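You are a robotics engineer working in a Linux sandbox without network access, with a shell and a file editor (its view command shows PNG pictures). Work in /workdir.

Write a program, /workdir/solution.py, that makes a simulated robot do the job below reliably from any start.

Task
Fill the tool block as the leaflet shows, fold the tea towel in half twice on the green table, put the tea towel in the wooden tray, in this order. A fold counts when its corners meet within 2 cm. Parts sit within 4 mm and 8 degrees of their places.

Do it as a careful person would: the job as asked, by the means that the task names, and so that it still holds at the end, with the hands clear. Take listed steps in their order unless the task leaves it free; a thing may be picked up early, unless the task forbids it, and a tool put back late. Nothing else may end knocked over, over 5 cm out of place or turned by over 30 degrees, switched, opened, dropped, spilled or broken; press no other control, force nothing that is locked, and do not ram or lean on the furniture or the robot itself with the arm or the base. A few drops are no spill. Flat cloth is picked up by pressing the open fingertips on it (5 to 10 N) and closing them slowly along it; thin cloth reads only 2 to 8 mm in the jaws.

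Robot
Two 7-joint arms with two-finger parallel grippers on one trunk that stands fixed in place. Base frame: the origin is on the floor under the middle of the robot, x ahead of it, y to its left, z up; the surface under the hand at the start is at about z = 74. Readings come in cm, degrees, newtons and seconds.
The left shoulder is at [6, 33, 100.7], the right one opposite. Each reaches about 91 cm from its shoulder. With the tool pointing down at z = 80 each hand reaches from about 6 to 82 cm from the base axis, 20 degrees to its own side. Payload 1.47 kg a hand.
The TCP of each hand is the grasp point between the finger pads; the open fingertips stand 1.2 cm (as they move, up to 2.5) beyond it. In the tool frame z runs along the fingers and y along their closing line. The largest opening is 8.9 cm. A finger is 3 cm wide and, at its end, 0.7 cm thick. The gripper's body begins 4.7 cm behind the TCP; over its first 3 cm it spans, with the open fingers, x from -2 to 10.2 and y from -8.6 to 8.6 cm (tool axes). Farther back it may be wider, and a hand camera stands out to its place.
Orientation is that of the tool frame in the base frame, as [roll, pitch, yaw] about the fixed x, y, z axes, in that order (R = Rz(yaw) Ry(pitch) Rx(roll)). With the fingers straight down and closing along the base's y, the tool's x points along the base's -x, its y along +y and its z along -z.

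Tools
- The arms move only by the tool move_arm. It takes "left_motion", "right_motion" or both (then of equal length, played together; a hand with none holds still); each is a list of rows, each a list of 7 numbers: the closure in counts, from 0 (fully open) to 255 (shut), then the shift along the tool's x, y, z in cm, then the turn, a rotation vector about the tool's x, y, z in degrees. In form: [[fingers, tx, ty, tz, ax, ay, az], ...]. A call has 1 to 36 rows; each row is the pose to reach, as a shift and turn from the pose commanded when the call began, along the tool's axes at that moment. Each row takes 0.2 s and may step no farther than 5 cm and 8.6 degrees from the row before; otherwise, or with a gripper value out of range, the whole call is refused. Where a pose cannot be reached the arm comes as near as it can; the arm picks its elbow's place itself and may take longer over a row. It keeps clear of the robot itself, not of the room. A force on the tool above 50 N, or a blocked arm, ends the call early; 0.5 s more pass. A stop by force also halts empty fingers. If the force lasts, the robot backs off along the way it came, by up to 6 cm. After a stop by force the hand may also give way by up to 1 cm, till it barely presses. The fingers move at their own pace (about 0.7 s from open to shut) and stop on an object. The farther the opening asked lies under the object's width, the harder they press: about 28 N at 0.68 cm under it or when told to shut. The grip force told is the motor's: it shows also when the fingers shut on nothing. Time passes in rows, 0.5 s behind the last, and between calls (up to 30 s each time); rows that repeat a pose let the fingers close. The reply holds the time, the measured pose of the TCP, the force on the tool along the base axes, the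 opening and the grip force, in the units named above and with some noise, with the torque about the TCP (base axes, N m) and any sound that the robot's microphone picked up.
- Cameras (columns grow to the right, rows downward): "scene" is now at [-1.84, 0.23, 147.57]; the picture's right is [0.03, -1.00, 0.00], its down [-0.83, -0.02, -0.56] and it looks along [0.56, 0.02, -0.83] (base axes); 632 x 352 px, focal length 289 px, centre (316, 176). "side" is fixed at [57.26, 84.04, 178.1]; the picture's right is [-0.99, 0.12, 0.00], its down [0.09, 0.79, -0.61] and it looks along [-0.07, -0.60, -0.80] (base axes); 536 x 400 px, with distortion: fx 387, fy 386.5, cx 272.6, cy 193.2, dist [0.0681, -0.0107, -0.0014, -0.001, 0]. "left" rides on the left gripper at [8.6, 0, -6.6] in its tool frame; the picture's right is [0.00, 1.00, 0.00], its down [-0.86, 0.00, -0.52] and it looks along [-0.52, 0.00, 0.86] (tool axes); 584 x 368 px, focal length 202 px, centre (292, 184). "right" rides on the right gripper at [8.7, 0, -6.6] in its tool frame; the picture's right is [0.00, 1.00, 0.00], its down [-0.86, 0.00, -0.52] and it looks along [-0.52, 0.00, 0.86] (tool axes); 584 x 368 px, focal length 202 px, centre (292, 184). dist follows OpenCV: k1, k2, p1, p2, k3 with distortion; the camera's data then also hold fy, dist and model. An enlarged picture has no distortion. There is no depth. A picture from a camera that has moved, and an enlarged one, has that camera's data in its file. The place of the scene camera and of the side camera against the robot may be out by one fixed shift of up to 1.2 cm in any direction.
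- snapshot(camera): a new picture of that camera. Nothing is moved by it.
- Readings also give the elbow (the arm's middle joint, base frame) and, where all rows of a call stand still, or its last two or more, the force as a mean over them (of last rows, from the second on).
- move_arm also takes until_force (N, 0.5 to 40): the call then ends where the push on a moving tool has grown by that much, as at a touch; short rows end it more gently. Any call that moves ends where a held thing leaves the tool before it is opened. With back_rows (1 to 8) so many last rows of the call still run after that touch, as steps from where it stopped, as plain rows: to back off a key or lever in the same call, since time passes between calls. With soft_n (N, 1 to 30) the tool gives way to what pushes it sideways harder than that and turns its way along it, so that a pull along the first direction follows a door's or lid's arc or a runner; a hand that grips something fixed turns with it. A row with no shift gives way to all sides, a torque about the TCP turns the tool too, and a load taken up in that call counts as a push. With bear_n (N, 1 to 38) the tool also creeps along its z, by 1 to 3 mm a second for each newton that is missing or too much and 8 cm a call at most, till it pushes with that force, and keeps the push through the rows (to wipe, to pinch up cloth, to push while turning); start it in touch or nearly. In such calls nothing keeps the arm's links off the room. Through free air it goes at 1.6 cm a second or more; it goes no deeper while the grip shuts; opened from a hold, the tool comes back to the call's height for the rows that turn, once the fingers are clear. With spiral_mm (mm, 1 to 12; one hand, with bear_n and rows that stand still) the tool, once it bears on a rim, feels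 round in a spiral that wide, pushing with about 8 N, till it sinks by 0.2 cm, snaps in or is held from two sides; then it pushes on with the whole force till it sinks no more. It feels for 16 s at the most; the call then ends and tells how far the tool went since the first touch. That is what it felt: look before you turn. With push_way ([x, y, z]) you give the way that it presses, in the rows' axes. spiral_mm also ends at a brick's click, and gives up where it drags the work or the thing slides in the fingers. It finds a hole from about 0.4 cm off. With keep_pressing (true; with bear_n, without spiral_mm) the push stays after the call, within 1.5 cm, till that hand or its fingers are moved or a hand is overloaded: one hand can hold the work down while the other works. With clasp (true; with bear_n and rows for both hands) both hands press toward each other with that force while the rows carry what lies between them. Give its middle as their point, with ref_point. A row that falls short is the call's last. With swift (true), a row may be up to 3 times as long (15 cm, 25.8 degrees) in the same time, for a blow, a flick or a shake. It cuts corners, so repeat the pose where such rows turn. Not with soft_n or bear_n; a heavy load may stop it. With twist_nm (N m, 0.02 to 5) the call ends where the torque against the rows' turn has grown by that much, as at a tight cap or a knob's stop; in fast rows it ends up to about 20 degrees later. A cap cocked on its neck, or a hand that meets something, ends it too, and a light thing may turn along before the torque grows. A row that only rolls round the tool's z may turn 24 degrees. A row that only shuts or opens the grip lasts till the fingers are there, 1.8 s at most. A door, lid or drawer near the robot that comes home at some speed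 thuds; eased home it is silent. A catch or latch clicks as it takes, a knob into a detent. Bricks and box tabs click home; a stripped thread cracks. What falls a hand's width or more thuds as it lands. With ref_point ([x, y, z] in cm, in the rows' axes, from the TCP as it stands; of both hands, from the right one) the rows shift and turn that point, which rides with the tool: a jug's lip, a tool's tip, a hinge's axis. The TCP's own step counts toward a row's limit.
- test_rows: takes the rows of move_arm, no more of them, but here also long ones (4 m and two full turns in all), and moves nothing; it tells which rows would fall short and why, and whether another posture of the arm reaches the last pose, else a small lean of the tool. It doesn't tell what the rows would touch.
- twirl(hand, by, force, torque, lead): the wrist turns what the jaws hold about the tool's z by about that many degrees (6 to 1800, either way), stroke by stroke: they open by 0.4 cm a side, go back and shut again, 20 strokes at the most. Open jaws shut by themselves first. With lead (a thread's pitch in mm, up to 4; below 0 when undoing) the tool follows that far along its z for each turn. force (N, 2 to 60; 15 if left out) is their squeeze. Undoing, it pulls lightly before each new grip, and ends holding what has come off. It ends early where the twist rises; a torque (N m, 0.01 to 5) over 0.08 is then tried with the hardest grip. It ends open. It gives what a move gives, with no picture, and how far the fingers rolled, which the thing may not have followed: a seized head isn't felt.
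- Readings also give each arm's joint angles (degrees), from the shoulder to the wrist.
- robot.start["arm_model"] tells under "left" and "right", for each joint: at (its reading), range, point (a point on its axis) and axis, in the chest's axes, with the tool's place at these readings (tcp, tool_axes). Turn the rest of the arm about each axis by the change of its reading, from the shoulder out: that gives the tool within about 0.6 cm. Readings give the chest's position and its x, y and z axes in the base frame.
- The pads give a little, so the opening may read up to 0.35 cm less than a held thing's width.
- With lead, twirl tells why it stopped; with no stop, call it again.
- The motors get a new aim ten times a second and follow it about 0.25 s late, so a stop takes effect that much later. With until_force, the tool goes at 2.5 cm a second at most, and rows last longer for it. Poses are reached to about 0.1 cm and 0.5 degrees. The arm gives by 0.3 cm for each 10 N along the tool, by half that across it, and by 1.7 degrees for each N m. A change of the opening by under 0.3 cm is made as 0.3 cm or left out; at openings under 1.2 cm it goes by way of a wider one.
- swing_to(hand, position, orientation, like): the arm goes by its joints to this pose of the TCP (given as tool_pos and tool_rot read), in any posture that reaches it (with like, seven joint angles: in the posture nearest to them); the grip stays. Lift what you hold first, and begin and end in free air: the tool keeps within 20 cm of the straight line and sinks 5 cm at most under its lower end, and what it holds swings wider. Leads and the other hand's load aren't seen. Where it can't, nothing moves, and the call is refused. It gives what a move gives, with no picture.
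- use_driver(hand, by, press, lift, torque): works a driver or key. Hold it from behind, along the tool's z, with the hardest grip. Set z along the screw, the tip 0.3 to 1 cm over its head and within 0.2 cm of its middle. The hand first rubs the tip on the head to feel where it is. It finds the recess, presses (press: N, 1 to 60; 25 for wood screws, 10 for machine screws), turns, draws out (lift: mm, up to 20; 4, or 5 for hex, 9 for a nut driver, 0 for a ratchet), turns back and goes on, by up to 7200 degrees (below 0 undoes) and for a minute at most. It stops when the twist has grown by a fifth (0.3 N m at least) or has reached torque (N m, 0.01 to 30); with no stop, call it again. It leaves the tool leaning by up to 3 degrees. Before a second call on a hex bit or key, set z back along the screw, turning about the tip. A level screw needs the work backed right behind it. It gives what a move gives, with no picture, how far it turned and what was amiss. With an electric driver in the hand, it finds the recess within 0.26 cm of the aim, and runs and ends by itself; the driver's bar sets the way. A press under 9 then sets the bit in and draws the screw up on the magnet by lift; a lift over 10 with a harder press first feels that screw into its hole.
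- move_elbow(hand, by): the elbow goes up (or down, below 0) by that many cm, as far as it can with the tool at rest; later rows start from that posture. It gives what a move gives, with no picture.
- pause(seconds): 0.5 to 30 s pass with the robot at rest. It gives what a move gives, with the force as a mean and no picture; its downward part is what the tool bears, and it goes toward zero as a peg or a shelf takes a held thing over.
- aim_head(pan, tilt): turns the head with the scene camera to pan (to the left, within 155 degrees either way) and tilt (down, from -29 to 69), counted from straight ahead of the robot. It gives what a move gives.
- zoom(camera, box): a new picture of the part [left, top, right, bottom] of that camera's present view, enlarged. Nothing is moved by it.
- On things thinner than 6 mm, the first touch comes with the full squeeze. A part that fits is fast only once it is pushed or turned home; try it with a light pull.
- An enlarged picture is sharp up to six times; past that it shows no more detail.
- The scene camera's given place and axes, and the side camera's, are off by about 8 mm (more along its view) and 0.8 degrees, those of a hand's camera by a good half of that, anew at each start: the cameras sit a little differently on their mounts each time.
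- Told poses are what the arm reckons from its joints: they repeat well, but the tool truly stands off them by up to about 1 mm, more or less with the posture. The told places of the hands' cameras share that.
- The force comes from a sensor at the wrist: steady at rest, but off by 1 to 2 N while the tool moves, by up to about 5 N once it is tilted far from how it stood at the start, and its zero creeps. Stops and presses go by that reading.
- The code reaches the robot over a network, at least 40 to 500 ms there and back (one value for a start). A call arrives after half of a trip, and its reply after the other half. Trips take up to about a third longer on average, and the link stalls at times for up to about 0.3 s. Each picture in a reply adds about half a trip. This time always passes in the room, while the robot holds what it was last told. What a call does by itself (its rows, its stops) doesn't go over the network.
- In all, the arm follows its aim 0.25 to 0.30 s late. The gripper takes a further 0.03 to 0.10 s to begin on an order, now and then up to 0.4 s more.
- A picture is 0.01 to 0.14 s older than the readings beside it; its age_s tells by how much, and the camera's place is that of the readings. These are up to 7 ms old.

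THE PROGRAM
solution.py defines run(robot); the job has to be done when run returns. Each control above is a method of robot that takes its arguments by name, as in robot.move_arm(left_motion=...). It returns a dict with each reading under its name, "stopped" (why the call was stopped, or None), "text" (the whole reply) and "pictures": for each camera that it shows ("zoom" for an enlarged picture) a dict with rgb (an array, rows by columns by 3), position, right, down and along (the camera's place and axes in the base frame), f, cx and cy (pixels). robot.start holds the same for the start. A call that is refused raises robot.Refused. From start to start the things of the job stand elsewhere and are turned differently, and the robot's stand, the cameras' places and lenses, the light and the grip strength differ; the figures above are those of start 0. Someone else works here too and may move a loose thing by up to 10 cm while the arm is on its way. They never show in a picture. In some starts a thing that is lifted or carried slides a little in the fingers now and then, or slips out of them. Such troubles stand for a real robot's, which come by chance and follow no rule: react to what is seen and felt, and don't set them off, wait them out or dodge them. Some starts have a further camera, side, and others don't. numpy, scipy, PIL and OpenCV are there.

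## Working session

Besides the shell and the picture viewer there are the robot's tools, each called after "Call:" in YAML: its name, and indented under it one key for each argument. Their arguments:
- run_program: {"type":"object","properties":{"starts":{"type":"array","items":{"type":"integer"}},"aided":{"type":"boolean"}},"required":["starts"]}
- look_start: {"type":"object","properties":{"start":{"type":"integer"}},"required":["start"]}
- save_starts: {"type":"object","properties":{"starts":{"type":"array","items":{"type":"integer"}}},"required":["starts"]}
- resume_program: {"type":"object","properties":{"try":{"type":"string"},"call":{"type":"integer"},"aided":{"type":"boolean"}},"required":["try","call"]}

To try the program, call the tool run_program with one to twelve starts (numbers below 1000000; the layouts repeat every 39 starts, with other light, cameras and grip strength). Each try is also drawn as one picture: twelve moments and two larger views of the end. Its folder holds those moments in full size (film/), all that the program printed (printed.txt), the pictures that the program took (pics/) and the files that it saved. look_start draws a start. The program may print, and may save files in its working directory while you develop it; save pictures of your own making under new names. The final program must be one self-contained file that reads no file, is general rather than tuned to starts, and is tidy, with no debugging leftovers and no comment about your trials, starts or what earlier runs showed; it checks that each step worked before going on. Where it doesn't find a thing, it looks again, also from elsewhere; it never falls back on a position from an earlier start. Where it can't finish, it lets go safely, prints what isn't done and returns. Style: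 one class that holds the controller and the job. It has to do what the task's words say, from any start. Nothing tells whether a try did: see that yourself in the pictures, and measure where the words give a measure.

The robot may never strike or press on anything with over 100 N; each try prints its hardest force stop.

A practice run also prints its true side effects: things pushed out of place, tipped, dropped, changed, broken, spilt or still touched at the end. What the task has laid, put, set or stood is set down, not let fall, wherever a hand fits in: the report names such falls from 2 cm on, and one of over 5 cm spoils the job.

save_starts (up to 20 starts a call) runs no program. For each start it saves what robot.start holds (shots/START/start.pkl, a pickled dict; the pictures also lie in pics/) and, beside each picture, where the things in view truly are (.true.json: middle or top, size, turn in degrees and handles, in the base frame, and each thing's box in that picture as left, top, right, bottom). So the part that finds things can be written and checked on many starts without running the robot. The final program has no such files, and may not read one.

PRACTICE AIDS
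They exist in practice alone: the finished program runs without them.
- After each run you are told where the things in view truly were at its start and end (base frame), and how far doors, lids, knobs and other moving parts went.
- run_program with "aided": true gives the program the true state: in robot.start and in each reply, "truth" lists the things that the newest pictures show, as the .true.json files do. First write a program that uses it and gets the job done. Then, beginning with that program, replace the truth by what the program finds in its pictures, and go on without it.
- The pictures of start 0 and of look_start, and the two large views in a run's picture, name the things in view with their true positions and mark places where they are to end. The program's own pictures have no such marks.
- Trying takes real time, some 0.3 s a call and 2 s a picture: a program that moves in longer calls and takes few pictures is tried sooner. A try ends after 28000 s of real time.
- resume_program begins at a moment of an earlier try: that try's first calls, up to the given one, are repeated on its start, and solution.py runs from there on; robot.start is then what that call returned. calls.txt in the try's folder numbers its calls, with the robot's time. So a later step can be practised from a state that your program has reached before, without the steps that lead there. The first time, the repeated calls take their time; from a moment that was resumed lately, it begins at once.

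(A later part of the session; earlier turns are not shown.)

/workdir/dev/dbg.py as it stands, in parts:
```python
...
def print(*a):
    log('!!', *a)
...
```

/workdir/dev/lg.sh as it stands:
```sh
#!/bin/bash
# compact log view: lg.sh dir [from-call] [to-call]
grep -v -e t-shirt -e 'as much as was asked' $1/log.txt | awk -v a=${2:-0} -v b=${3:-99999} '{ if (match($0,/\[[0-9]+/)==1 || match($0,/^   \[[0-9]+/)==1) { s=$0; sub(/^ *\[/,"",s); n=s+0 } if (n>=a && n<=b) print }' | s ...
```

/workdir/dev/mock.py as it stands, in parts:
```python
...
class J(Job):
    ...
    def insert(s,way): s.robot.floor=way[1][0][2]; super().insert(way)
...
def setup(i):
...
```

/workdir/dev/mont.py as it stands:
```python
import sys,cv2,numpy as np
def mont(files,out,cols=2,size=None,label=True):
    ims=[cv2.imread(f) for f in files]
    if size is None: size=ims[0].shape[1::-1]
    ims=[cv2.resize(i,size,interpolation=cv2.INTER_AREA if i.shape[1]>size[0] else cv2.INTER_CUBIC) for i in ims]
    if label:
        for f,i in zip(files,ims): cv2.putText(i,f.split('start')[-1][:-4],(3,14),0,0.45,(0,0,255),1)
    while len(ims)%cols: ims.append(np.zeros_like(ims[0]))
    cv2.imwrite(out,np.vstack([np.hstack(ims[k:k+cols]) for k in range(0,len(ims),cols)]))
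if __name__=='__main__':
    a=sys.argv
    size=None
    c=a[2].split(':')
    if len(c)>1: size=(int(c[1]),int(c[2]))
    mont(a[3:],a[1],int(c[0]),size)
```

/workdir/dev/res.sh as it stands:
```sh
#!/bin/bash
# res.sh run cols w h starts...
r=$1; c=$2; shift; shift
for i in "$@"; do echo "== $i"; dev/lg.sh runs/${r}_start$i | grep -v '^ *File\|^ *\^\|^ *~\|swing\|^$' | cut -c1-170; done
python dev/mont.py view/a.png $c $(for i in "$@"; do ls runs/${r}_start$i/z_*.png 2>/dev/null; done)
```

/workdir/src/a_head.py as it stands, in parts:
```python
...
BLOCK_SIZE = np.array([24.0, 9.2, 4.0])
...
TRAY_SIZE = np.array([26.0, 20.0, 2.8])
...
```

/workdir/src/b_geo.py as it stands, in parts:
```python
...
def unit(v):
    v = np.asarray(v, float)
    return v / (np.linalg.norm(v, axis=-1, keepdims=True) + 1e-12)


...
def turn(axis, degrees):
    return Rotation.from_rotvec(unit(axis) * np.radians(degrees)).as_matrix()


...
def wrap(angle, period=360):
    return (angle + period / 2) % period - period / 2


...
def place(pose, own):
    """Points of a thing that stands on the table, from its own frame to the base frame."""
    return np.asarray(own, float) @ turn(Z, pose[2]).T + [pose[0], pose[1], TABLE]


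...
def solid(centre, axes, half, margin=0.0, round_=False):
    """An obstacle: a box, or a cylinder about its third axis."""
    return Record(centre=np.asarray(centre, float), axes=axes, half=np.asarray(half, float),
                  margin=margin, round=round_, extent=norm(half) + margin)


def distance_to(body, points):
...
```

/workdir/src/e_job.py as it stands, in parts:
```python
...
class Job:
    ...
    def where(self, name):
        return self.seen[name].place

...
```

Call:
run_program:
  starts: [0,1,3,10,11,21]
  aided: true

```text
start 0: the program ran to its end; ended at 99 s after 33 calls; force stops 0; side effects: none; picture: runs/019_start0/film.png
truly, at the start (base frame, cm): tool block middle [59.5, 33.7, 76.0], turned 89.0 degrees; little spade middle [41.1, 30.8, 74.7], turned -174.0 degrees; little rake middle [29.5, 25.2, 74.7], turned -180.0 degrees; little tamper middle [45.3, 33.1, 74.7], turned -180.0 degrees; little brush middle [35.3, 31.6, 74.7], turned 179.0 degrees; little dibber middle [50.7, 32.6, 74.7], turned 167.0 degrees; gravel vial middle [66.4, 6.8, 77.0], turned 146.0 degrees; sand vial middle [83.0, -2.7, 77.0], turned 166.0 degrees; charcoal vial middle [67.6, -9.2, 77.0], turned -148.0 degrees; chalk vial middle [84.6, 5.7, 77.0], turned 20.0 degrees; bark vial middle [64.5, 16.8, 77.0], turned -86.0 degrees; tea towel middle [42.8, -4.6, 74.1], its own corners [[28.8, -25.6, 74.1], [56.9, -24.7, 74.1], [56.2, 15.5, 74.1], [28.1, 14.7, 74.1]], 100% lying open; green table top [66.5, 0.0, 74.0], turned 90.0 degrees; wooden tray top [58.4, -40.9, 74.5], turned 70.0 degrees; wooden tray middle [58.4, -40.9, 75.4], turned -110.0 degrees
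truly, at the end (base frame, cm): tool block middle [59.5, 33.7, 76.0], turned 89.0 degrees; little spade middle [41.1, 30.8, 74.7], turned -174.0 degrees; little rake middle [29.5, 25.2, 74.7], turned -180.0 degrees; little tamper middle [45.3, 33.1, 74.7], turned -180.0 degrees; little brush middle [35.3, 31.6, 74.7], turned 179.0 degrees; little dibber middle [50.7, 32.6, 74.7], turned 167.0 degrees; gravel vial middle [66.4, 6.8, 77.0], turned 146.0 degrees; sand vial middle [83.0, -2.7, 77.0], turned 166.0 degrees; charcoal vial middle [67.6, -9.2, 77.0], turned -148.0 degrees; chalk vial middle [84.6, 5.7, 77.0], turned 20.0 degrees; bark vial middle [64.5, 16.8, 77.0], turned -86.0 degrees; tea towel middle [58.5, -41.6, 75.1], its own corners [[52.0, -31.3, 74.6], [52.1, -32.2, 74.8], [51.5, -32.1, 74.9], [53.2, -32.3, 75.2]], 27% lying open; green table top [66.5, 0.0, 74.0], turned 90.0 degrees; wooden tray top [58.4, -40.9, 74.5], turned 70.0 degrees; wooden tray middle [58.4, -40.9, 75.4], turned -110.0 degrees

start 1: the program ran to its end; ended at 93 s after 31 calls; force stops 0; side effects: none; picture: runs/019_start1/film.png
truly, at the start (base frame, cm): tool block middle [61.5, 37.5, 76.0], turned -90.0 degrees; little spade middle [40.7, 29.3, 74.7], turned 171.0 degrees; little rake middle [31.8, 28.1, 74.7], turned 173.0 degrees; little tamper middle [45.3, 33.1, 74.7], turned -180.0 degrees; little brush middle [36.1, 31.4, 74.7], turned -180.0 degrees; little dibber middle [50.0, 26.7, 74.7], turned 167.0 degrees; gravel vial middle [78.3, -8.0, 77.0], turned -59.0 degrees; sand vial middle [63.2, -1.7, 77.0], turned -170.0 degrees; charcoal vial middle [73.3, -16.1, 77.0], turned 92.0 degrees; chalk vial middle [69.7, 6.3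, 77.0], turned 8.0 degrees; bark vial middle [69.9, -1.0, 77.0], turned 100.0 degrees; tea towel middle [43.7, -1.8, 74.1], its own corners [[27.3, -21.0, 74.1], [55.3, -23.5, 74.1], [59.4, 16.6, 74.1], [31.4, 19.1, 74.1]], 100% lying open; green table top [66.5, 0.0, 74.0], turned 90.0 degrees; wooden tray top [46.1, -38.9, 74.5], turned 99.0 degrees; wooden tray middle [46.1, -38.9, 75.4], turned -81.0 degrees; tool block leaflet middle [78.3, 31.2, 87.3], turned -90.0 degrees
truly, at the end (base frame, cm): tool block middle [61.5, 37.5, 76.0], turned -90.0 degrees; little spade middle [40.7, 29.3, 74.7], turned 171.0 degrees; little rake middle [31.8, 28.1, 74.7], turned 173.0 degrees; little tamper middle [45.3, 33.1, 74.7], turned -180.0 degrees; little brush middle [36.1, 31.4, 74.7], turned -180.0 degrees; little dibber middle [50.0, 26.7, 74.7], turned 167.0 degrees; gravel vial middle [78.3, -8.0, 77.0], turned -59.0 degrees; sand vial middle [63.2, -1.7, 77.0], turned -170.0 degrees; charcoal vial middle [73.3, -16.1, 77.0], turned 92.0 degrees; chalk vial middle [69.7, 6.3, 77.0], turned 8.0 degrees; bark vial middle [69.9, -1.0, 77.0], turned 100.0 degrees; tea towel middle [46.7, -39.8, 75.2], its own corners [[36.0, -35.0, 74.6], [36.2, -35.3, 74.8], [35.7, -35.5, 74.9], [37.2, -34.2, 75.4]], 26% lying open; green table top [66.5, 0.0, 74.0], turned 90.0 degrees; wooden tray top [46.1, -38.9, 74.5], turned 99.0 degrees; wooden tray middle [46.1, -38.9, 75.4], turned -81.0 degrees

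start 3: the program ran to its end; ended at 92 s after 32 calls; force stops 0; side effects: none; picture: runs/019_start3/film.png
truly, at the start (base frame, cm): tool block middle [58.9, 38.8, 76.0], turned 89.0 degrees; little spade middle [39.8, 30.2, 74.7], turned 179.0 degrees; little rake middle [29.9, 28.4, 74.7], turned 175.0 degrees; little tamper middle [44.9, 25.0, 74.7], turned 173.0 degrees; little brush middle [35.4, 26.5, 74.7], turned -177.0 degrees; little dibber middle [50.7, 29.0, 74.7], turned -172.0 degrees; gravel vial middle [62.2, 1.9, 77.0], turned -78.0 degrees; sand vial middle [67.8, -1.5, 77.0], turned -147.0 degrees; charcoal vial middle [82.6, -4.1, 77.0], turned -131.0 degrees; chalk vial middle [67.8, 6.8, 77.0], turned 26.0 degrees; bark vial middle [77.4, -16.6, 77.0], turned 26.0 degrees; tea towel middle [45.1, -10.2, 74.1], its own corners [[30.1, -30.5, 74.1], [58.3, -30.9, 74.1], [59.4, 9.3, 74.1], [31.3, 9.7, 74.1]], 100% lying open; green table top [66.5, -5.0, 74.0], turned 90.0 degrees; wooden tray top [57.0, -43.2, 74.5], turned 79.0 degrees
truly, at the end (base frame, cm): tool block middle [58.9, 38.8, 76.0], turned 89.0 degrees; little spade middle [39.8, 30.2, 74.7], turned 179.0 degrees; little rake middle [29.9, 28.4, 74.7], turned 175.0 degrees; little tamper middle [44.9, 25.0, 74.7], turned 173.0 degrees; little brush middle [35.4, 26.5, 74.7], turned -177.0 degrees; little dibber middle [50.7, 29.0, 74.7], turned -172.0 degrees; gravel vial middle [63.3, 1.3, 77.0], turned -80.0 degrees; sand vial middle [67.8, -1.5, 77.0], turned -147.0 degrees; charcoal vial middle [82.6, -4.1, 77.0], turned -131.0 degrees; chalk vial middle [67.8, 6.8, 77.0], turned 26.0 degrees; bark vial middle [77.4, -16.6, 77.0],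 turned 26.0 degrees; tea towel middle [57.4, -42.8, 75.4], its own corners [[49.1, -35.0, 74.6], [49.8, -35.5, 74.8], [46.5, -36.1, 74.6], [50.4, -35.6, 75.4]], 25% lying open; green table top [66.5, -5.0, 74.0], turned 90.0 degrees; wooden tray top [57.0, -43.2, 74.5], turned 79.0 degrees; wooden tray middle [57.0, -43.2, 75.4], turned -101.0 degrees

start 10: the program ran to its end; ended at 97 s after 34 calls; force stops 0; side effects: none; picture: runs/019_start10/film.png
truly, at the start (base frame, cm): tool block middle [58.4, 25.4, 76.0], turned -86.0 degrees; little spade middle [40.5, 24.9, 74.7], turned -175.0 degrees; little rake middle [30.4, 25.9, 74.7], turned -173.0 degrees; little tamper middle [45.3, 23.1, 74.7], turned -180.0 degrees; little brush middle [35.7, 23.7, 74.7], turned -178.0 degrees; little dibber middle [49.5, 17.4, 74.7], turned -171.0 degrees; gravel vial middle [61.7, -5.4, 77.0], turned -170.0 degrees; sand vial middle [76.2, -5.6, 77.0], turned -76.0 degrees; charcoal vial middle [79.6, -18.9, 77.0], turned -17.0 degrees; chalk vial middle [73.9, -18.1, 77.0], turned -21.0 degrees; bark vial middle [65.0, 5.0, 77.0], turned -136.0 degrees; tea towel middle [42.8, -14.1, 74.1], its own corners [[27.4, -34.1, 74.1], [55.6, -35.1, 74.1], [57.5, 5.1, 74.1], [29.4, 6.1, 74.1]], 100% lying open; green table top [66.5, -10.0, 74.0], turned 90.0 degrees; wooden tray top [57.1, -48.0, 74.5], turned 105.0 degrees; tool block leaflet middle [84.9, 22.4, 87.3], turned -85.0 degrees; wooden tray middle [57.1, -48.0, 75.4], turned -75.0 degrees
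truly, at the end (base frame, cm): tool block middle [58.4, 25.4, 76.0], turned -86.0 degrees; little spade middle [40.5, 24.9, 74.7], turned -175.0 degrees; little rake middle [30.4, 25.9, 74.7], turned -173.0 degrees; little tamper middle [45.3, 23.1, 74.7], turned -180.0 degrees; little brush middle [35.7, 23.7, 74.7], turned -178.0 degrees; little dibber middle [49.5, 17.4, 74.7], turned -171.0 degrees; gravel vial middle [61.7, -5.4, 77.0], turned -170.0 degrees; sand vial middle [76.2, -5.6, 77.0], turned -76.0 degrees; charcoal vial middle [79.6, -18.9, 77.0], turned -17.0 degrees; chalk vial middle [73.9, -18.1, 77.0], turned -21.0 degrees; bark vial middle [65.0, 5.0, 77.0], turned -136.0 degrees; tea towel middle [58.0, -47.7, 75.3], its own corners [[47.6, -45.7, 74.6], [48.4, -44.4, 74.8], [55.3, -39.1, 75.2], [56.6, -39.7, 76.2]], 25% lying open; green table top [66.5, -10.0, 74.0], turned 90.0 degrees; wooden tray top [57.1, -48.0, 74.5], turned 105.0 degrees; wooden tray middle [57.1, -48.0, 75.4], turned -75.0 degrees; folded yellow t-shirt middle [51.5, 66.8, 77.1], turned -89.0 degrees

start 11: the program ran to its end; ended at 40 s after 13 calls; force stops 0; side effects: none; picture: runs/019_start11/film.png
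truly, at the start (base frame, cm): tool block middle [61.7, 39.0, 76.0], turned 101.0 degrees; little spade middle [40.5, 30.6, 74.7], turned -180.0 degrees; little rake middle [30.1, 37.2, 74.7], turned -176.0 degrees; little tamper middle [44.3, 29.8, 74.7], turned -177.0 degrees; little brush middle [35.9, 29.7, 74.7], turned -179.0 degrees; little dibber middle [51.8, 31.9, 74.7], turned -177.0 degrees; gravel vial middle [64.1, 1.5, 77.0], turned -94.0 degrees; sand vial middle [65.2, -19.1, 77.0], turned -141.0 degrees; charcoal vial middle [79.8, -10.1, 77.0], turned -64.0 degrees; chalk vial middle [69.9, -1.9, 77.0], turned -22.0 degrees; bark vial middle [67.7, 16.5, 77.0], turned -131.0 degrees; tea towel middle [44.1, -1.5, 74.1], its own corners [[29.5, -22.1, 74.1], [57.6, -22.0, 74.1], [58.1, 18.2, 74.1], [29.9, 18.2, 74.1]], 100% lying open; green table top [66.5, 0.0, 74.0], turned 90.0 degrees; wooden tray top [45.1, -39.1, 74.5], turned 111.0 degrees; tool block leaflet middle [81.5, 31.7, 87.3], turned -90.0 degrees; wooden tray middle [45.1, -39.1, 75.4], turned -69.0 degrees
truly, at the end (base frame, cm): tool block middle [61.7, 39.0, 76.0], turned 101.0 degrees; little spade middle [40.5, 30.6, 74.7], turned -180.0 degrees; little rake middle [30.1, 37.2, 74.7], turned -176.0 degrees; little tamper middle [44.3, 29.8, 74.7], turned -177.0 degrees; little brush middle [35.9, 29.7, 74.7], turned -179.0 degrees; little dibber middle [51.8, 31.9, 74.7], turned -177.0 degrees; gravel vial middle [64.1, 1.5, 77.0], turned -94.0 degrees; sand vial middle [65.2, -19.1, 77.0], turned -141.0 degrees; charcoal vial middle [79.8, -10.1, 77.0], turned -64.0 degrees; chalk vial middle [69.9, -1.9, 77.0], turned -22.0 degrees; bark vial middle [67.7, 16.5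, 77.0], turned -131.0 degrees; tea towel middle [37.2, -1.8, 74.3], its own corners [[30.1, -22.4, 74.1], [30.8, -21.8, 75.4], [31.1, 17.9, 74.9], [31.0, 17.9, 74.1]], 53% lying open; green table top [66.5, 0.0, 74.0], turned 90.0 degrees; wooden tray top [45.1, -39.1, 74.5], turned 111.0 degrees; wooden tray middle [45.1, -39.1, 75.4], turned -69.0 degrees

start 21: the program ran to its end; ended at 92 s after 33 calls; force stops 0; side effects: none; picture: runs/019_start21/film.png
truly, at the start (base frame, cm): tool block middle [58.6, 27.5, 76.0], turned -85.0 degrees; little spade middle [40.1, 30.1, 74.7], turned -177.0 degrees; little rake middle [30.9, 32.2, 74.7], turned -178.0 degrees; little tamper middle [45.3, 31.7, 74.7], turned 179.0 degrees; little brush middle [36.1, 26.4, 74.7], turned -180.0 degrees; little dibber middle [49.4, 26.8, 74.7], turned -177.0 degrees; gravel vial middle [72.2, 6.2, 77.0], turned -147.0 degrees; sand vial middle [66.0, 3.1, 77.0], turned -88.0 degrees; charcoal vial middle [72.3, -1.3, 77.0], turned 81.0 degrees; chalk vial middle [62.8, -9.8, 77.0], turned 0.0 degrees; bark vial middle [65.4, -2.4, 77.0], turned -53.0 degrees; tea towel middle [44.7, -8.4, 74.1], its own corners [[29.9, -28.8, 74.1], [58.0, -29.1, 74.1], [58.9, 11.2, 74.1], [30.7, 11.4, 74.1]], 100% lying open; green table top [66.5, -5.0, 74.0], turned 90.0 degrees; wooden tray top [56.5, -43.7, 74.5], turned 86.0 degrees; tool block leaflet middle [88.8, 18.3, 87.3], turned -98.0 degrees
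truly, at the end (base frame, cm): tool block middle [58.6, 27.5, 76.0], turned -85.0 degrees; little spade middle [40.1, 30.1, 74.7], turned -177.0 degrees; little rake middle [30.9, 32.2, 74.7], turned -178.0 degrees; little tamper middle [45.3, 31.7, 74.7], turned 179.0 degrees; little brush middle [36.1, 26.4, 74.7], turned -180.0 degrees; little dibber middle [49.4, 26.8, 74.7], turned -177.0 degrees; gravel vial middle [72.2, 6.2, 77.0], turned -147.0 degrees; sand vial middle [66.0, 3.1, 77.0], turned -88.0 degrees; charcoal vial middle [72.3, -1.3, 77.0], turned 81.0 degrees; chalk vial middle [62.8, -9.8, 77.0], turned 0.0 degrees; bark vial middle [65.4, -2.4, 77.0], turned -53.0 degrees; tea towel middle [56.8, -44.4, 75.1], its own corners [[47.4, -36.9, 74.6], [47.8, -37.6, 74.8], [47.1, -37.5, 74.9], [48.5, -37.2, 75.5]], 27% lying open; green table top [66.5, -5.0, 74.0], turned 90.0 degrees; wooden tray top [56.5, -43.7, 74.5], turned 86.0 degrees; wooden tray middle [56.5, -43.7, 75.4], turned -94.0 degrees
```

```bash
cd /workdir && dev/res.sh 019 6:290:210 0 1 3 10 11 21 | grep -v END
```

```text
== 0
('far', 'drag', .45, 9, 4, 5.5, 0, 8, 1, 7) {'inset': 4.5} (2, 1)
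 [8] stopped: stopped in row 11 (right hand): the held thing left the tool; the commanded pose is now the measured one
[13] fold1 33 -26 (0.6 .7 1.3) (0.3 .1 .8) top 1.8
[22] fold2 33 -26 (0.3 .6 .2) (0.4 -.1 .3) (-.1 .8 1.0) top 2.7
[25] grab dz -.02 tq -.06 w .73 33 -26 (0.3 .6 .2) (0.4 -.1 .3) (-.1 1.5 1.0) top 4.2
[27] drag .59 54 -25 (0.4 -.6 .2) (-.1 -.3 .5) (1.5 -.2 .6) top 9.2
[29] down .59 52 -31 (0.1 -.9 .2) (-.5 -.7 .3) (1.1 -1.0 .6) top 6.5
[31] laid off [.62 .33 1.1] 52 -31 (0.1 -.9 .2) (-.5 -.8 .3) (1.2 -1.0 .6) top 3.9
== 1
('far', 'hang', .45, 9, 4, 5.5, 0, 15, 1, 12) {'inset': 4.5, 'slide': 1} (2, 1)
[11] fold1 30 -22 (0.8 .3 1.2) (0.2 .1 .8) top 1.9
[20] fold2 30 -21 (0.5 .4 .2) (0.1 -.1 .3) (0.0 .9 .9) top 2.8
[23] grab dz -.13 tq .05 w .95 31 -21 (0.4 .4 .2) (0.1 -.1 .5) (-.1 1.0 1.0) top 3.7
[25] hang .49 tail [.68 -1.15 -2.03 -2.66] z [4.2 5.3 5.9 5.4] 36 -32 (-.3 1.8 1.1) (-.9 2.6 1.7) (0.8 3.5 1.2) top 19.0
[27] down .49 36 -35 (0.2 -.3 .2) (-.2 -.5 .3) (1.3 .9 .9) top 6.7
[29] laid off [.98 .45 1.2] 36 -35 (0.2 -.3 .2) (-.3 -.5 .3) (1.2 .8 .8) top 4.4
== 3
('far', 'drag', .5, 9, 5.5, 7, 2, 8, 1, 7) {'inset': 5.5} (2, .5)
[11] fold1 32 -31 (0.3 .6 .7) (0.2 .0 .6) top 1.8
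[20] fold2 33 -29 (0.2 .8 .2) (0.9 -2.6 .0) (0.7 .7 1.7) top 3.8
[23] grab dz -.06 tq -.08 w .44 32 -29 (0.3 .7 .2) (1.4 -2.6 .0) (0.5 1.3 1.0) top 5.3
[25] drag .44 50 -29 (0.7 -.2 .6) (-2.6 -.5 1.2) (1.5 .2 1.8) top 10.1
[27] down .44 49 -35 (0.6 -.6 .2) (-2.7 -.8 .0) (1.2 -.7 .7) top 7.5
[30] laid off [-.47 .32 1.4] 49 -35 (0.7 -.5 .2) (-2.6 -1.1 .0) (1.3 -.6 .8) top 5.4
== 10
('far', 'hang', .35, 9, 4, 5.5, 2, 8, 1, 10) {'inset': 5.5, 'slide': 1} (2, .5)
[13] fold1 30 -35 (0.3 .7 .9) (0.2 .0 .6) top 1.9
[22] fold2 30 -33 (0.2 .9 .2) (0.8 -.8 .1) (0.2 -3.2 .5) top 2.6
[25] grab dz -.05 tq .19 w 1.28 31 -33 (0.1 .8 .2) (0.8 -.9 .0) (0.4 -3.2 1.1) top 3.3
[27] hang .63 tail [.09 -.14 -4.89 -6.66] z [2.7 3.5 2.8 4.2] 49 -42 (0.6 .4 .8) (0.9 5.4 .1) (2.3 7.6 1.5) top 17.7
[29] down .63 48 -46 (0.8 1.2 .2) (8.0 6.8 1.7) (9.8 6.1 1.8) top 5.4
[32] laid off [-.06 .95 1.3] 48 -46 (0.8 1.3 .2) (7.7 6.6 .6) (9.0 6.0 1.6) top 4.1
== 11
('far', 'drag', .3, 9, 3, 4.5, 0, 6, 1, 7) {'inset': 4.5, 'slide': 1} (2, 0)
[11] fold1 30 -22 (0.7 .6 1.3) (0.1 .0 .8) top 1.9
Traceback (most recent call last):
RuntimeError: the right hand has no clear way
== 21
('far', 'drag', .45, 9, 4, 5.5, 0, 8, 1.4, 7) {'inset': 6.5, 'slide': 1} (3, 1)
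[13] fold1 30 -29 (0.3 .5 .3) (0.0 -.2 .6) top 1.9
[22] fold2 30 -28 (0.4 .5 .2) (0.2 -.1 .3) (0.0 .8 1.2) top 3.1
[25] grab dz -.04 tq -.08 w .65 29 -28 (0.3 .5 .2) (0.1 -.1 .3) (0.3 1.1 .5) top 4.8
[27] drag .61 47 -30 (0.5 -.4 .4) (-.2 -.3 .5) (1.0 .3 .8) top 9.1
[29] down .61 48 -37 (0.3 -.6 .2) (-.4 -.6 .3) (1.0 -.3 .8) top 6.6
[31] laid off [.68 .35 1.1] 47 -37 (0.4 -.7 .2) (-.3 -.6 .3) (1.1 -.3 .9) top 3.8
```

View /workdir/view/a.png

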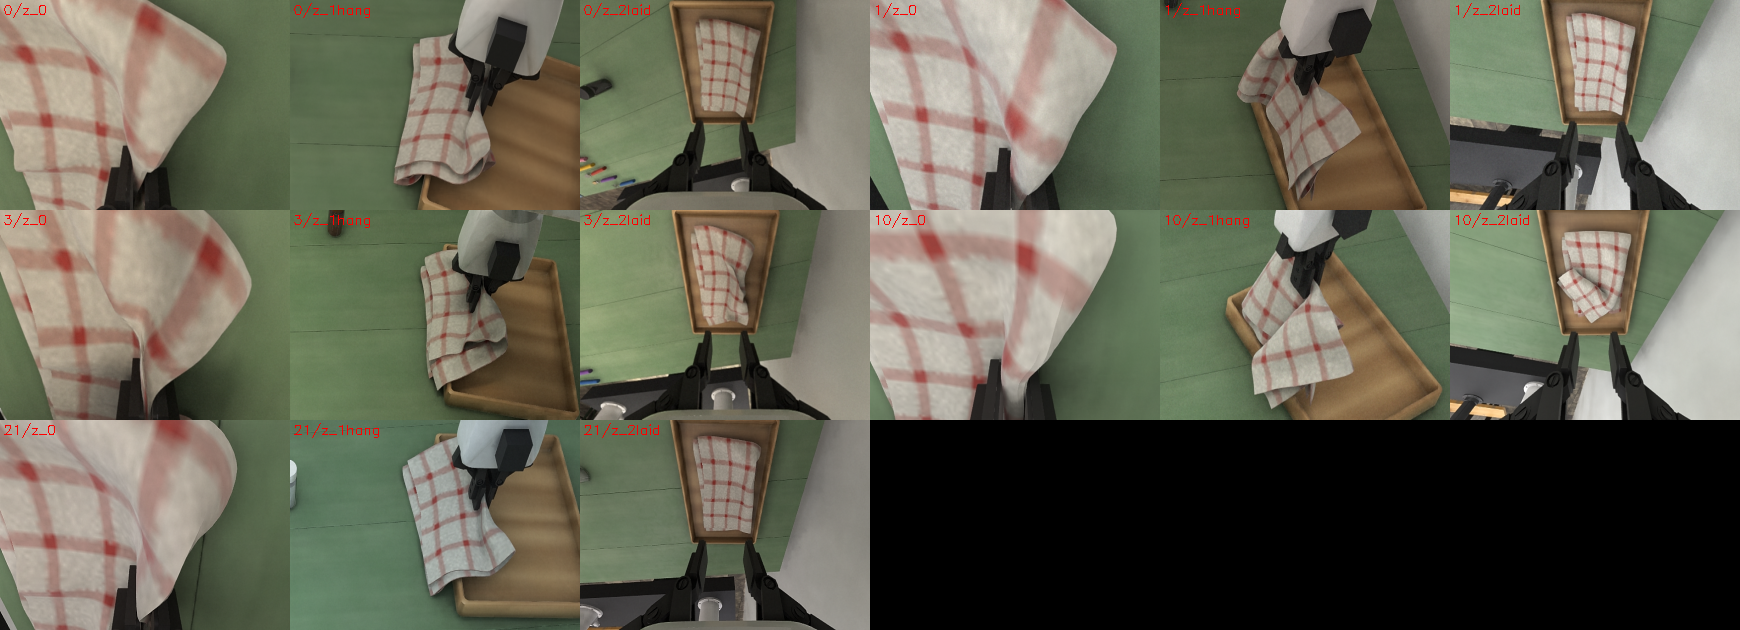

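```bash
cd /workdir && cat dev/base.py | head -50; cat dev/t4.py | head -12; python - <<'E'
import pickle,numpy as np
T=pickle.load(open('dev/truth.pkl','rb'))
print(type(T), list(T)[:3] if isinstance(T,dict) else len(T))
t=T[0]; print(list(t)[:30]); print(t['tea towel'])
E
```

```text
import numpy as np, cv2, time
from scipy.spatial.transform import Rotation as Rot
DOWN=np.diag([-1.,1,-1]); X,Y,Z=np.eye(3)
def rv(axis,deg): return Rot.from_rotvec(np.radians(deg)*np.array(axis,float)/np.linalg.norm(axis)).as_matrix()
def unit(v): v=np.array(v,float); return v/np.linalg.norm(v)
def cnt(w): return int(np.clip(round(255*(1-w/8.9)),0,255))
def tip(w):
    s=(np.clip(w,0,8.9)/2+2.65-3.5); return 1.2+np.sqrt(5.5**2-s**2)-4.2
class B:
    def __init__(s,robot):
        s.robot=robot; s.r=robot.start; s.grip={h:cnt(s.r[h+'_width']) for h in('left','right')}
        s.cmd={h:s.pose(h) for h in s.grip}; s.t0=time.time()
    def pose(s,h):
        return np.array(s.r[h+'_tool_pos']),Rot.from_euler('xyz',s.r[h+'_tool_rot'],degrees=True).as_matrix()
    def T(s,name,r=None):
        L=[t for t in (r or s.r)['truth'] if t['name']==name]
        return L[-1] if L else None
    def move(s,step=4.0,turn=7.0,n=None,left=None,right=None,**kw):
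        W={h:w for h,w in(('left',left),('right',right)) if w}
        rows={h:[] for h in W}; cur={h:s.cmd[h] for h in W}
        for j in range(len(next(iter(W.values())))):
            k=1
            for h in W:
                w=W[h][j]; p,R=cur[h]
                k=max(k,np.ceil(np.linalg.norm(np.array(w[0])-p)/step),np.ceil(Rot.from_matrix(R.T@w[1]).magnitude()*57.3/turn))
            k=int(n or k)
            for h in W:
                w=W[h][j]; p,R=cur[h]; p0,R0=s.cmd[h]; q=np.array(w[0],float); d=Rot.from_matrix(R.T@w[1]).as_rotvec()
                if len(w)>2: s.grip[h]=w[2]
                for i in range(1,k+1):
                    pi=p+(q-p)*i/k; Ri=R@Rot.from_rotvec(d*i/k).as_matrix()
                    rows[h].append([int(s.grip[h])]+list(map(float,R0.T@(pi-p0)))+list(map(float,Rot.from_matrix(R0.T@Ri).as_rotvec(degrees=True))))
                cur[h]=(q,w[1])
        s.r=s.robot.move_arm(**{h+'_motion':rows[h] for h in W},**kw)
        if s.r['stopped']: print('stopped',s.r['stopped'])
        for h in W:
            p,R=s.pose(h)
            if s.r['stopped'] or 'bear_n' in kw or np.linalg.norm(p-cur[h][0])>1 or Rot.from_matrix(R.T@cur[h][1]).magnitude()>0.05: s.cmd[h]=(p,R)
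            else: s.cmd[h]=cur[h]
        return s.r
    def go(s,h,*ways,**kw): return s.move(**{h:list(ways)},**kw)
    def show(s,h,tag=''):
        r=s.r; print(tag,h[0],r['time_s'],r[h+'_tool_pos'],r[h+'_tool_rot'],'F',r[h+'_ft_force'],'w',r[h+'_width'],r[h+'_gripper_force'],'q',np.round(r[h+'_joint angles']).astype(int).tolist(),'rt',round(time.time()-s.t0))
    def snap(s,c): return s.robot.snapshot(camera=c)['pictures'][c]
    def zoom_at(s,c,P,half):
        u,v=proj(s.robot.start['pictures'][c] if not hasattr(s,'cams') else s.cams[c],P); s.zr=s.robot.zoom(camera=c,box=[int(u-half*1.4),int(v-half),int(u+half*1.4),int(v+half)]); return s.zr['pictures']['zoom']
def proj(cam,P):
    d=np.array(P,float)-cam['position']; z=d@cam['along']
    return cam['cx']+cam['f']*(d@cam['right'])/z, cam['cy']+cam['f']*(d@cam['down'])/z
import sys; sys.path.insert(0,'dev')
from mock import *
def tip_pose(tip, axes, w=0.0): return tip - axes[:, 2] * fingertip(w), axes
def arc(a,b,R,tilt,high):
    u=unit(b-a)
    return [tip_pose(a+8*Z,R),tip_pose(a+.2*Z,R)]+[tip_pose(a+(b-a)*t+z*Z,turn(np.cross(Z,u),tilt*k)@R) for t,z,k in((.3,high*.8,.2),(.5,high,.5),(.7,high*.8,.8),(1,2,1),(1.05,10,1))]
def best(j,h,poses):
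    bodies=j.obstacles(h,['other arm']); arm=j.arms[h]
    e=[ease(arm,p) for p in postures(arm,poses) if clearance(link_points(arm,p),bodies,9)>7.5]
    return f'{max(e):3.0f}' if e else '  -'
for i in map(int,sys.argv[1:]):
    j=setup(i); j.seated=set(KIND)
<class 'dict'> [0, 1, 2]
['tool block', 'little spade', 'little rake', 'little tamper', 'little brush', 'little dibber', 'gravel vial', 'sand vial', 'charcoal vial', 'chalk vial', 'bark vial', 'tea towel', 'green table_top', 'wooden tray_top', 'wooden tray']
{'name': 'tea towel', 'centre': [42.8, -4.6, 74.1], 'corners': [[28.1, 14.7, 74.1], [28.8, -25.6, 74.1], [56.9, -24.7, 74.1], [56.2, 15.5, 74.1]], 'top_z': 74.3, 'own_corners': [[28.8, -25.6, 74.1], [56.9, -24.7, 74.1], [56.2, 15.5, 74.1], [28.1, 14.7, 74.1]], 'lies_open': 1.0, 'box': [0, 31, 261, 184]}
```

```bash
cd /workdir && cat dev/mock.py | head -60; cat > dev/t5.py <<'E'
import sys; sys.path.insert(0,'dev')
from mock import *
for i in range(39):
    j=setup(i); t=T[i]; c=np.array(t['tea towel']['own_corners']); edge=j.where('near edge')
    u=unit(c[0]+c[3]-c[1]-c[2]); B=j.where('block'); W=j.where('tray')
    out=np.vstack([np.linspace(c[k],c[(k+1)%4],40) for k in range(4)])
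    bb=solid(place(B,Z*2),turn(Z,B[2]),BLOCK_SIZE/2); tb=solid(place(W,Z*1.4),turn(Z,W[2]),TRAY_SIZE/2)
    drag=max(2, 30-c[0][0], edge+3.5-min(c[0][0],c[3][0]))
    d=[min(distance_to(b,out-u*k).min() for k in np.linspace(0,s,8)) for b in (bb,tb) for s in (0,drag)]
    print(i,f'near {c[0][0]:.0f} edge {edge} drag {drag:.1f} block {d[0]:.1f}->{d[1]:.1f} tray {d[2]:.1f}->{d[3]:.1f}  tray at {W[0]-edge:.0f} {W[1]-c[0][1]:.0f} yaw {wrap(W[2],180):.0f}') if min(d)<2 or drag>6 else 0
E
python dev/t5.py
```

```text
# kinematic stand-in for the robot with perception replaced by the truth: checks the planner only
import signal,sys,pickle,time,traceback
sys.path.insert(0,'dev'); from build import source
exec(source())
np.set_printoptions(precision=1,suppress=True,linewidth=200)
T=pickle.load(open('dev/truth.pkl','rb'))
LEN={'spade':15.2,'rake':14.2,'tamper':14.2,'brush':14.8,'dibber':15.0}
class Mock:
    class Refused(Exception): pass
    def __init__(s,i):
        s.start=pickle.load(open(f'shots/{i}/start.pkl','rb')); s.A={h:arm_chain(s.start,h) for h in HANDS}
        s.q={h:np.radians([s.start[h+'_joint angles']]) for h in HANDS}; s.w={h:8.88 for h in HANDS}; s.t=0; s.swings=0; s.hold={}
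    def read(s):
        r={'stopped':None}
        for h in HANDS:
            p,R,*_=forward(s.A[h],s.q[h]); r[h+'_tool_pos']=p[0]; r[h+'_tool_rot']=Rotation.from_matrix(R[0]).as_euler('xyz',degrees=True)
            r[h+'_joint angles']=np.degrees(s.q[h][0]); r[h+'_width']=s.w[h]
        return r
    def move_arm(s,until_force=None,**kw):
        for h in HANDS:
            rows=kw.get(h+'_motion')
            if not rows: continue
            assert len(rows)<=36
            p,R,*_=forward(s.A[h],s.q[h]); p,R=p[0],R[0]; last=np.zeros(6)
            for r in rows:
                d=np.array(r[1:])-last; last=np.array(r[1:]); assert norm(d[:3])<=5 and norm(d[3:])<=8.6,(d,)
                P=(p+R@r[1:4],R@Rotation.from_rotvec(r[4:],degrees=True).as_matrix())
                if until_force and s.floor is not None and P[0][2]<s.floor: P=(P[0]*[1,1,0]+Z*s.floor,P[1])
                s.q[h],ok=inverse(s.A[h],s.q[h],P,5); s.t+=.2; s.low=min(s.low,ease(s.A[h],s.q[h]))
                s.w[h]=max(8.9*(1-r[0]/255),s.hold.get(h,0))
        s.t+=.6; return s.read()
    floor=None; low=99
    def swing_to(s,hand,position,orientation,like):
        s.q[hand]=np.radians([like]); s.t+=4; s.swings+=1; return s.read()
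class J(Job):
    def note_parts(s,*a,**k): return set(KIND)
    def picture(s,*a): return None
    def note_furniture(s,*a): pass
    def note_block(s,*a): return True
    def measure_load(s,*a): pass
    def is_seated(s,*a): return True
    def calibrate(s,*a): pass
    def pick(s,plan):
        s.robot.floor=plan.poses[1][0][2]-.12; s.robot.hold[plan.hand]=2*KIND[plan.colour].radius
        s.log.append(f"{plan.colour[:3]}{'*'+plan.hand[0] if plan.aside else ''}{plan.lean if plan.lean not in(0,-47) else ''}{'!' if plan.opening-2*KIND[plan.colour].radius<1 else ''}"); super().pick(plan)
    def insert(s,way): s.robot.floor=way[1][0][2]; super().insert(way)
    def set_aside(s,h,way): s.robot.floor=way[1][0][2]; super().set_aside(h,way)
    def let_go(s,h,o): s.robot.hold[h]=0; super().let_go(h,o)
def setup(i):
    j=J(Mock(i)); t=T[i]; j.log=[]; tb=t['green table_top']['top']
    j.remember('near edge',tb[0]-39,1); j.remember('right edge',tb[1]-59,1)
    B=t['tool block']; j.remember('block',np.array([*B['centre'][:2],B['yaw'],0]),1)
    W=t['wooden tray_top']; j.remember('tray',np.array([*W['top'][:2],W['yaw']+90]),1)
    j.remember('towel',bounding_box(np.array(t['tea towel']['corners'])[:,:2])[0],1)
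    if 'tool block leaflet' in t: L=t['tool block leaflet']; lf=np.array([*L['centre'][:2],L['yaw']+90])
    else:
        s=j.robot.start; pic=Job.picture(j,'left',s['pictures']['left']); lf=find_leaflet(pic,tb[0]-39)[0]
        if lf is None: lf=find_leaflet(Job.picture(j,'right',s['pictures']['right']),tb[0]-39)[0]
    j.remember('leaflet',lf,1)
    for c,n in TOOLS.items():
3 near 30 edge 27.5 drag 2.0 block 17.5->17.5 tray 0.2->0.2  tray at 30 -13 yaw -11
4 near 23 edge 22.5 drag 6.9 block 15.1->14.5 tray 4.8->4.8  tray at 17 -18 yaw 17
6 near 22 edge 22.5 drag 8.2 block 14.0->13.3 tray 4.9->1.7  tray at 31 -15 yaw 22
7 near 26 edge 22.5 drag 3.9 block 17.5->17.5 tray 1.6->1.5  tray at 22 -16 yaw -27
9 near 28 edge 27.5 drag 2.5 block 8.4->8.3 tray 1.4->0.4  tray at 26 -14 yaw 21
10 near 27 edge 27.5 drag 3.6 block 7.9->7.9 tray 2.8->1.8  tray at 30 -14 yaw 15
13 near 31 edge 27.5 drag 2.0 block 1.7->1.6 tray 9.4->9.4  tray at 18 -22 yaw -12
18 near 22 edge 22.5 drag 8.1 block 8.6->7.7 tray -0.6->-0.8  tray at 30 -15 yaw -28
19 near 23 edge 22.5 drag 7.0 block 16.1->15.2 tray 3.8->2.9  tray at 22 -16 yaw 17
20 near 30 edge 27.5 drag 2.0 block 0.1->-0.1 tray 3.3->3.3  tray at 25 -16 yaw -17
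23 near 24 edge 22.5 drag 6.3 block 9.1->8.5 tray 8.4->7.4  tray at 25 -19 yaw 11
27 near 29 edge 27.5 drag 2.3 block 6.4->6.4 tray 1.3->1.3  tray at 24 -17 yaw -29
37 near 22 edge 22.5 drag 7.7 block 6.6->6.5 tray 2.4->2.4  tray at 22 -17 yaw -24
```

```bash
cd /workdir && sed -n 5,14p runs/019_start0/calls.txt | cut -c1-200; ls runs/019_start0; grep -h "left the tool" runs/01[1-9]*/log.txt | sed -E 's/; the comm.*//' | sort | uniq -c | sort -rn | head -20
```

```text
5 13.5 s move_arm
6 15.3 s move_arm
7 17.3 s move_arm
8 23.5 s move_arm
9 25.1 s move_arm
10 30.5 s move_arm
11 32.5 s move_arm
12 35.7 s move_arm
13 37.8 s move_arm
14 41.3 s move_arm
calls.txt
film
film.png
log.txt
pics
printed.txt
recs.pkl
solution.py
z_0.png
z_1hang.png
z_2laid.png
      2    [25] stopped: stopped in row 4 (right hand): the held thing left the tool
      1    [8] stopped: stopped in row 4 (right hand): the held thing left the tool
      1    [8] stopped: stopped in row 3 (right hand): the held thing left the tool
      1    [8] stopped: stopped in row 11 (right hand): the held thing left the tool
      1    [6] stopped: stopped in row 4 (right hand): the held thing left the tool
      1    [6] stopped: stopped in row 11 (left hand): the held thing left the tool
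      1    [46] stopped: stopped in row 5 (right hand): the held thing left the tool
      1    [44] stopped: stopped in row 4 (right hand): the held thing left the tool
      1    [36] stopped: stopped in row 8 (right hand): the held thing left the tool
      1    [36] stopped: stopped in row 4 (right hand): the held thing left the tool
      1    [27] stopped: stopped in row 6 (right hand): the held thing left the tool
      1    [10] stopped: stopped in row 3 (right hand): the held thing left the tool
```

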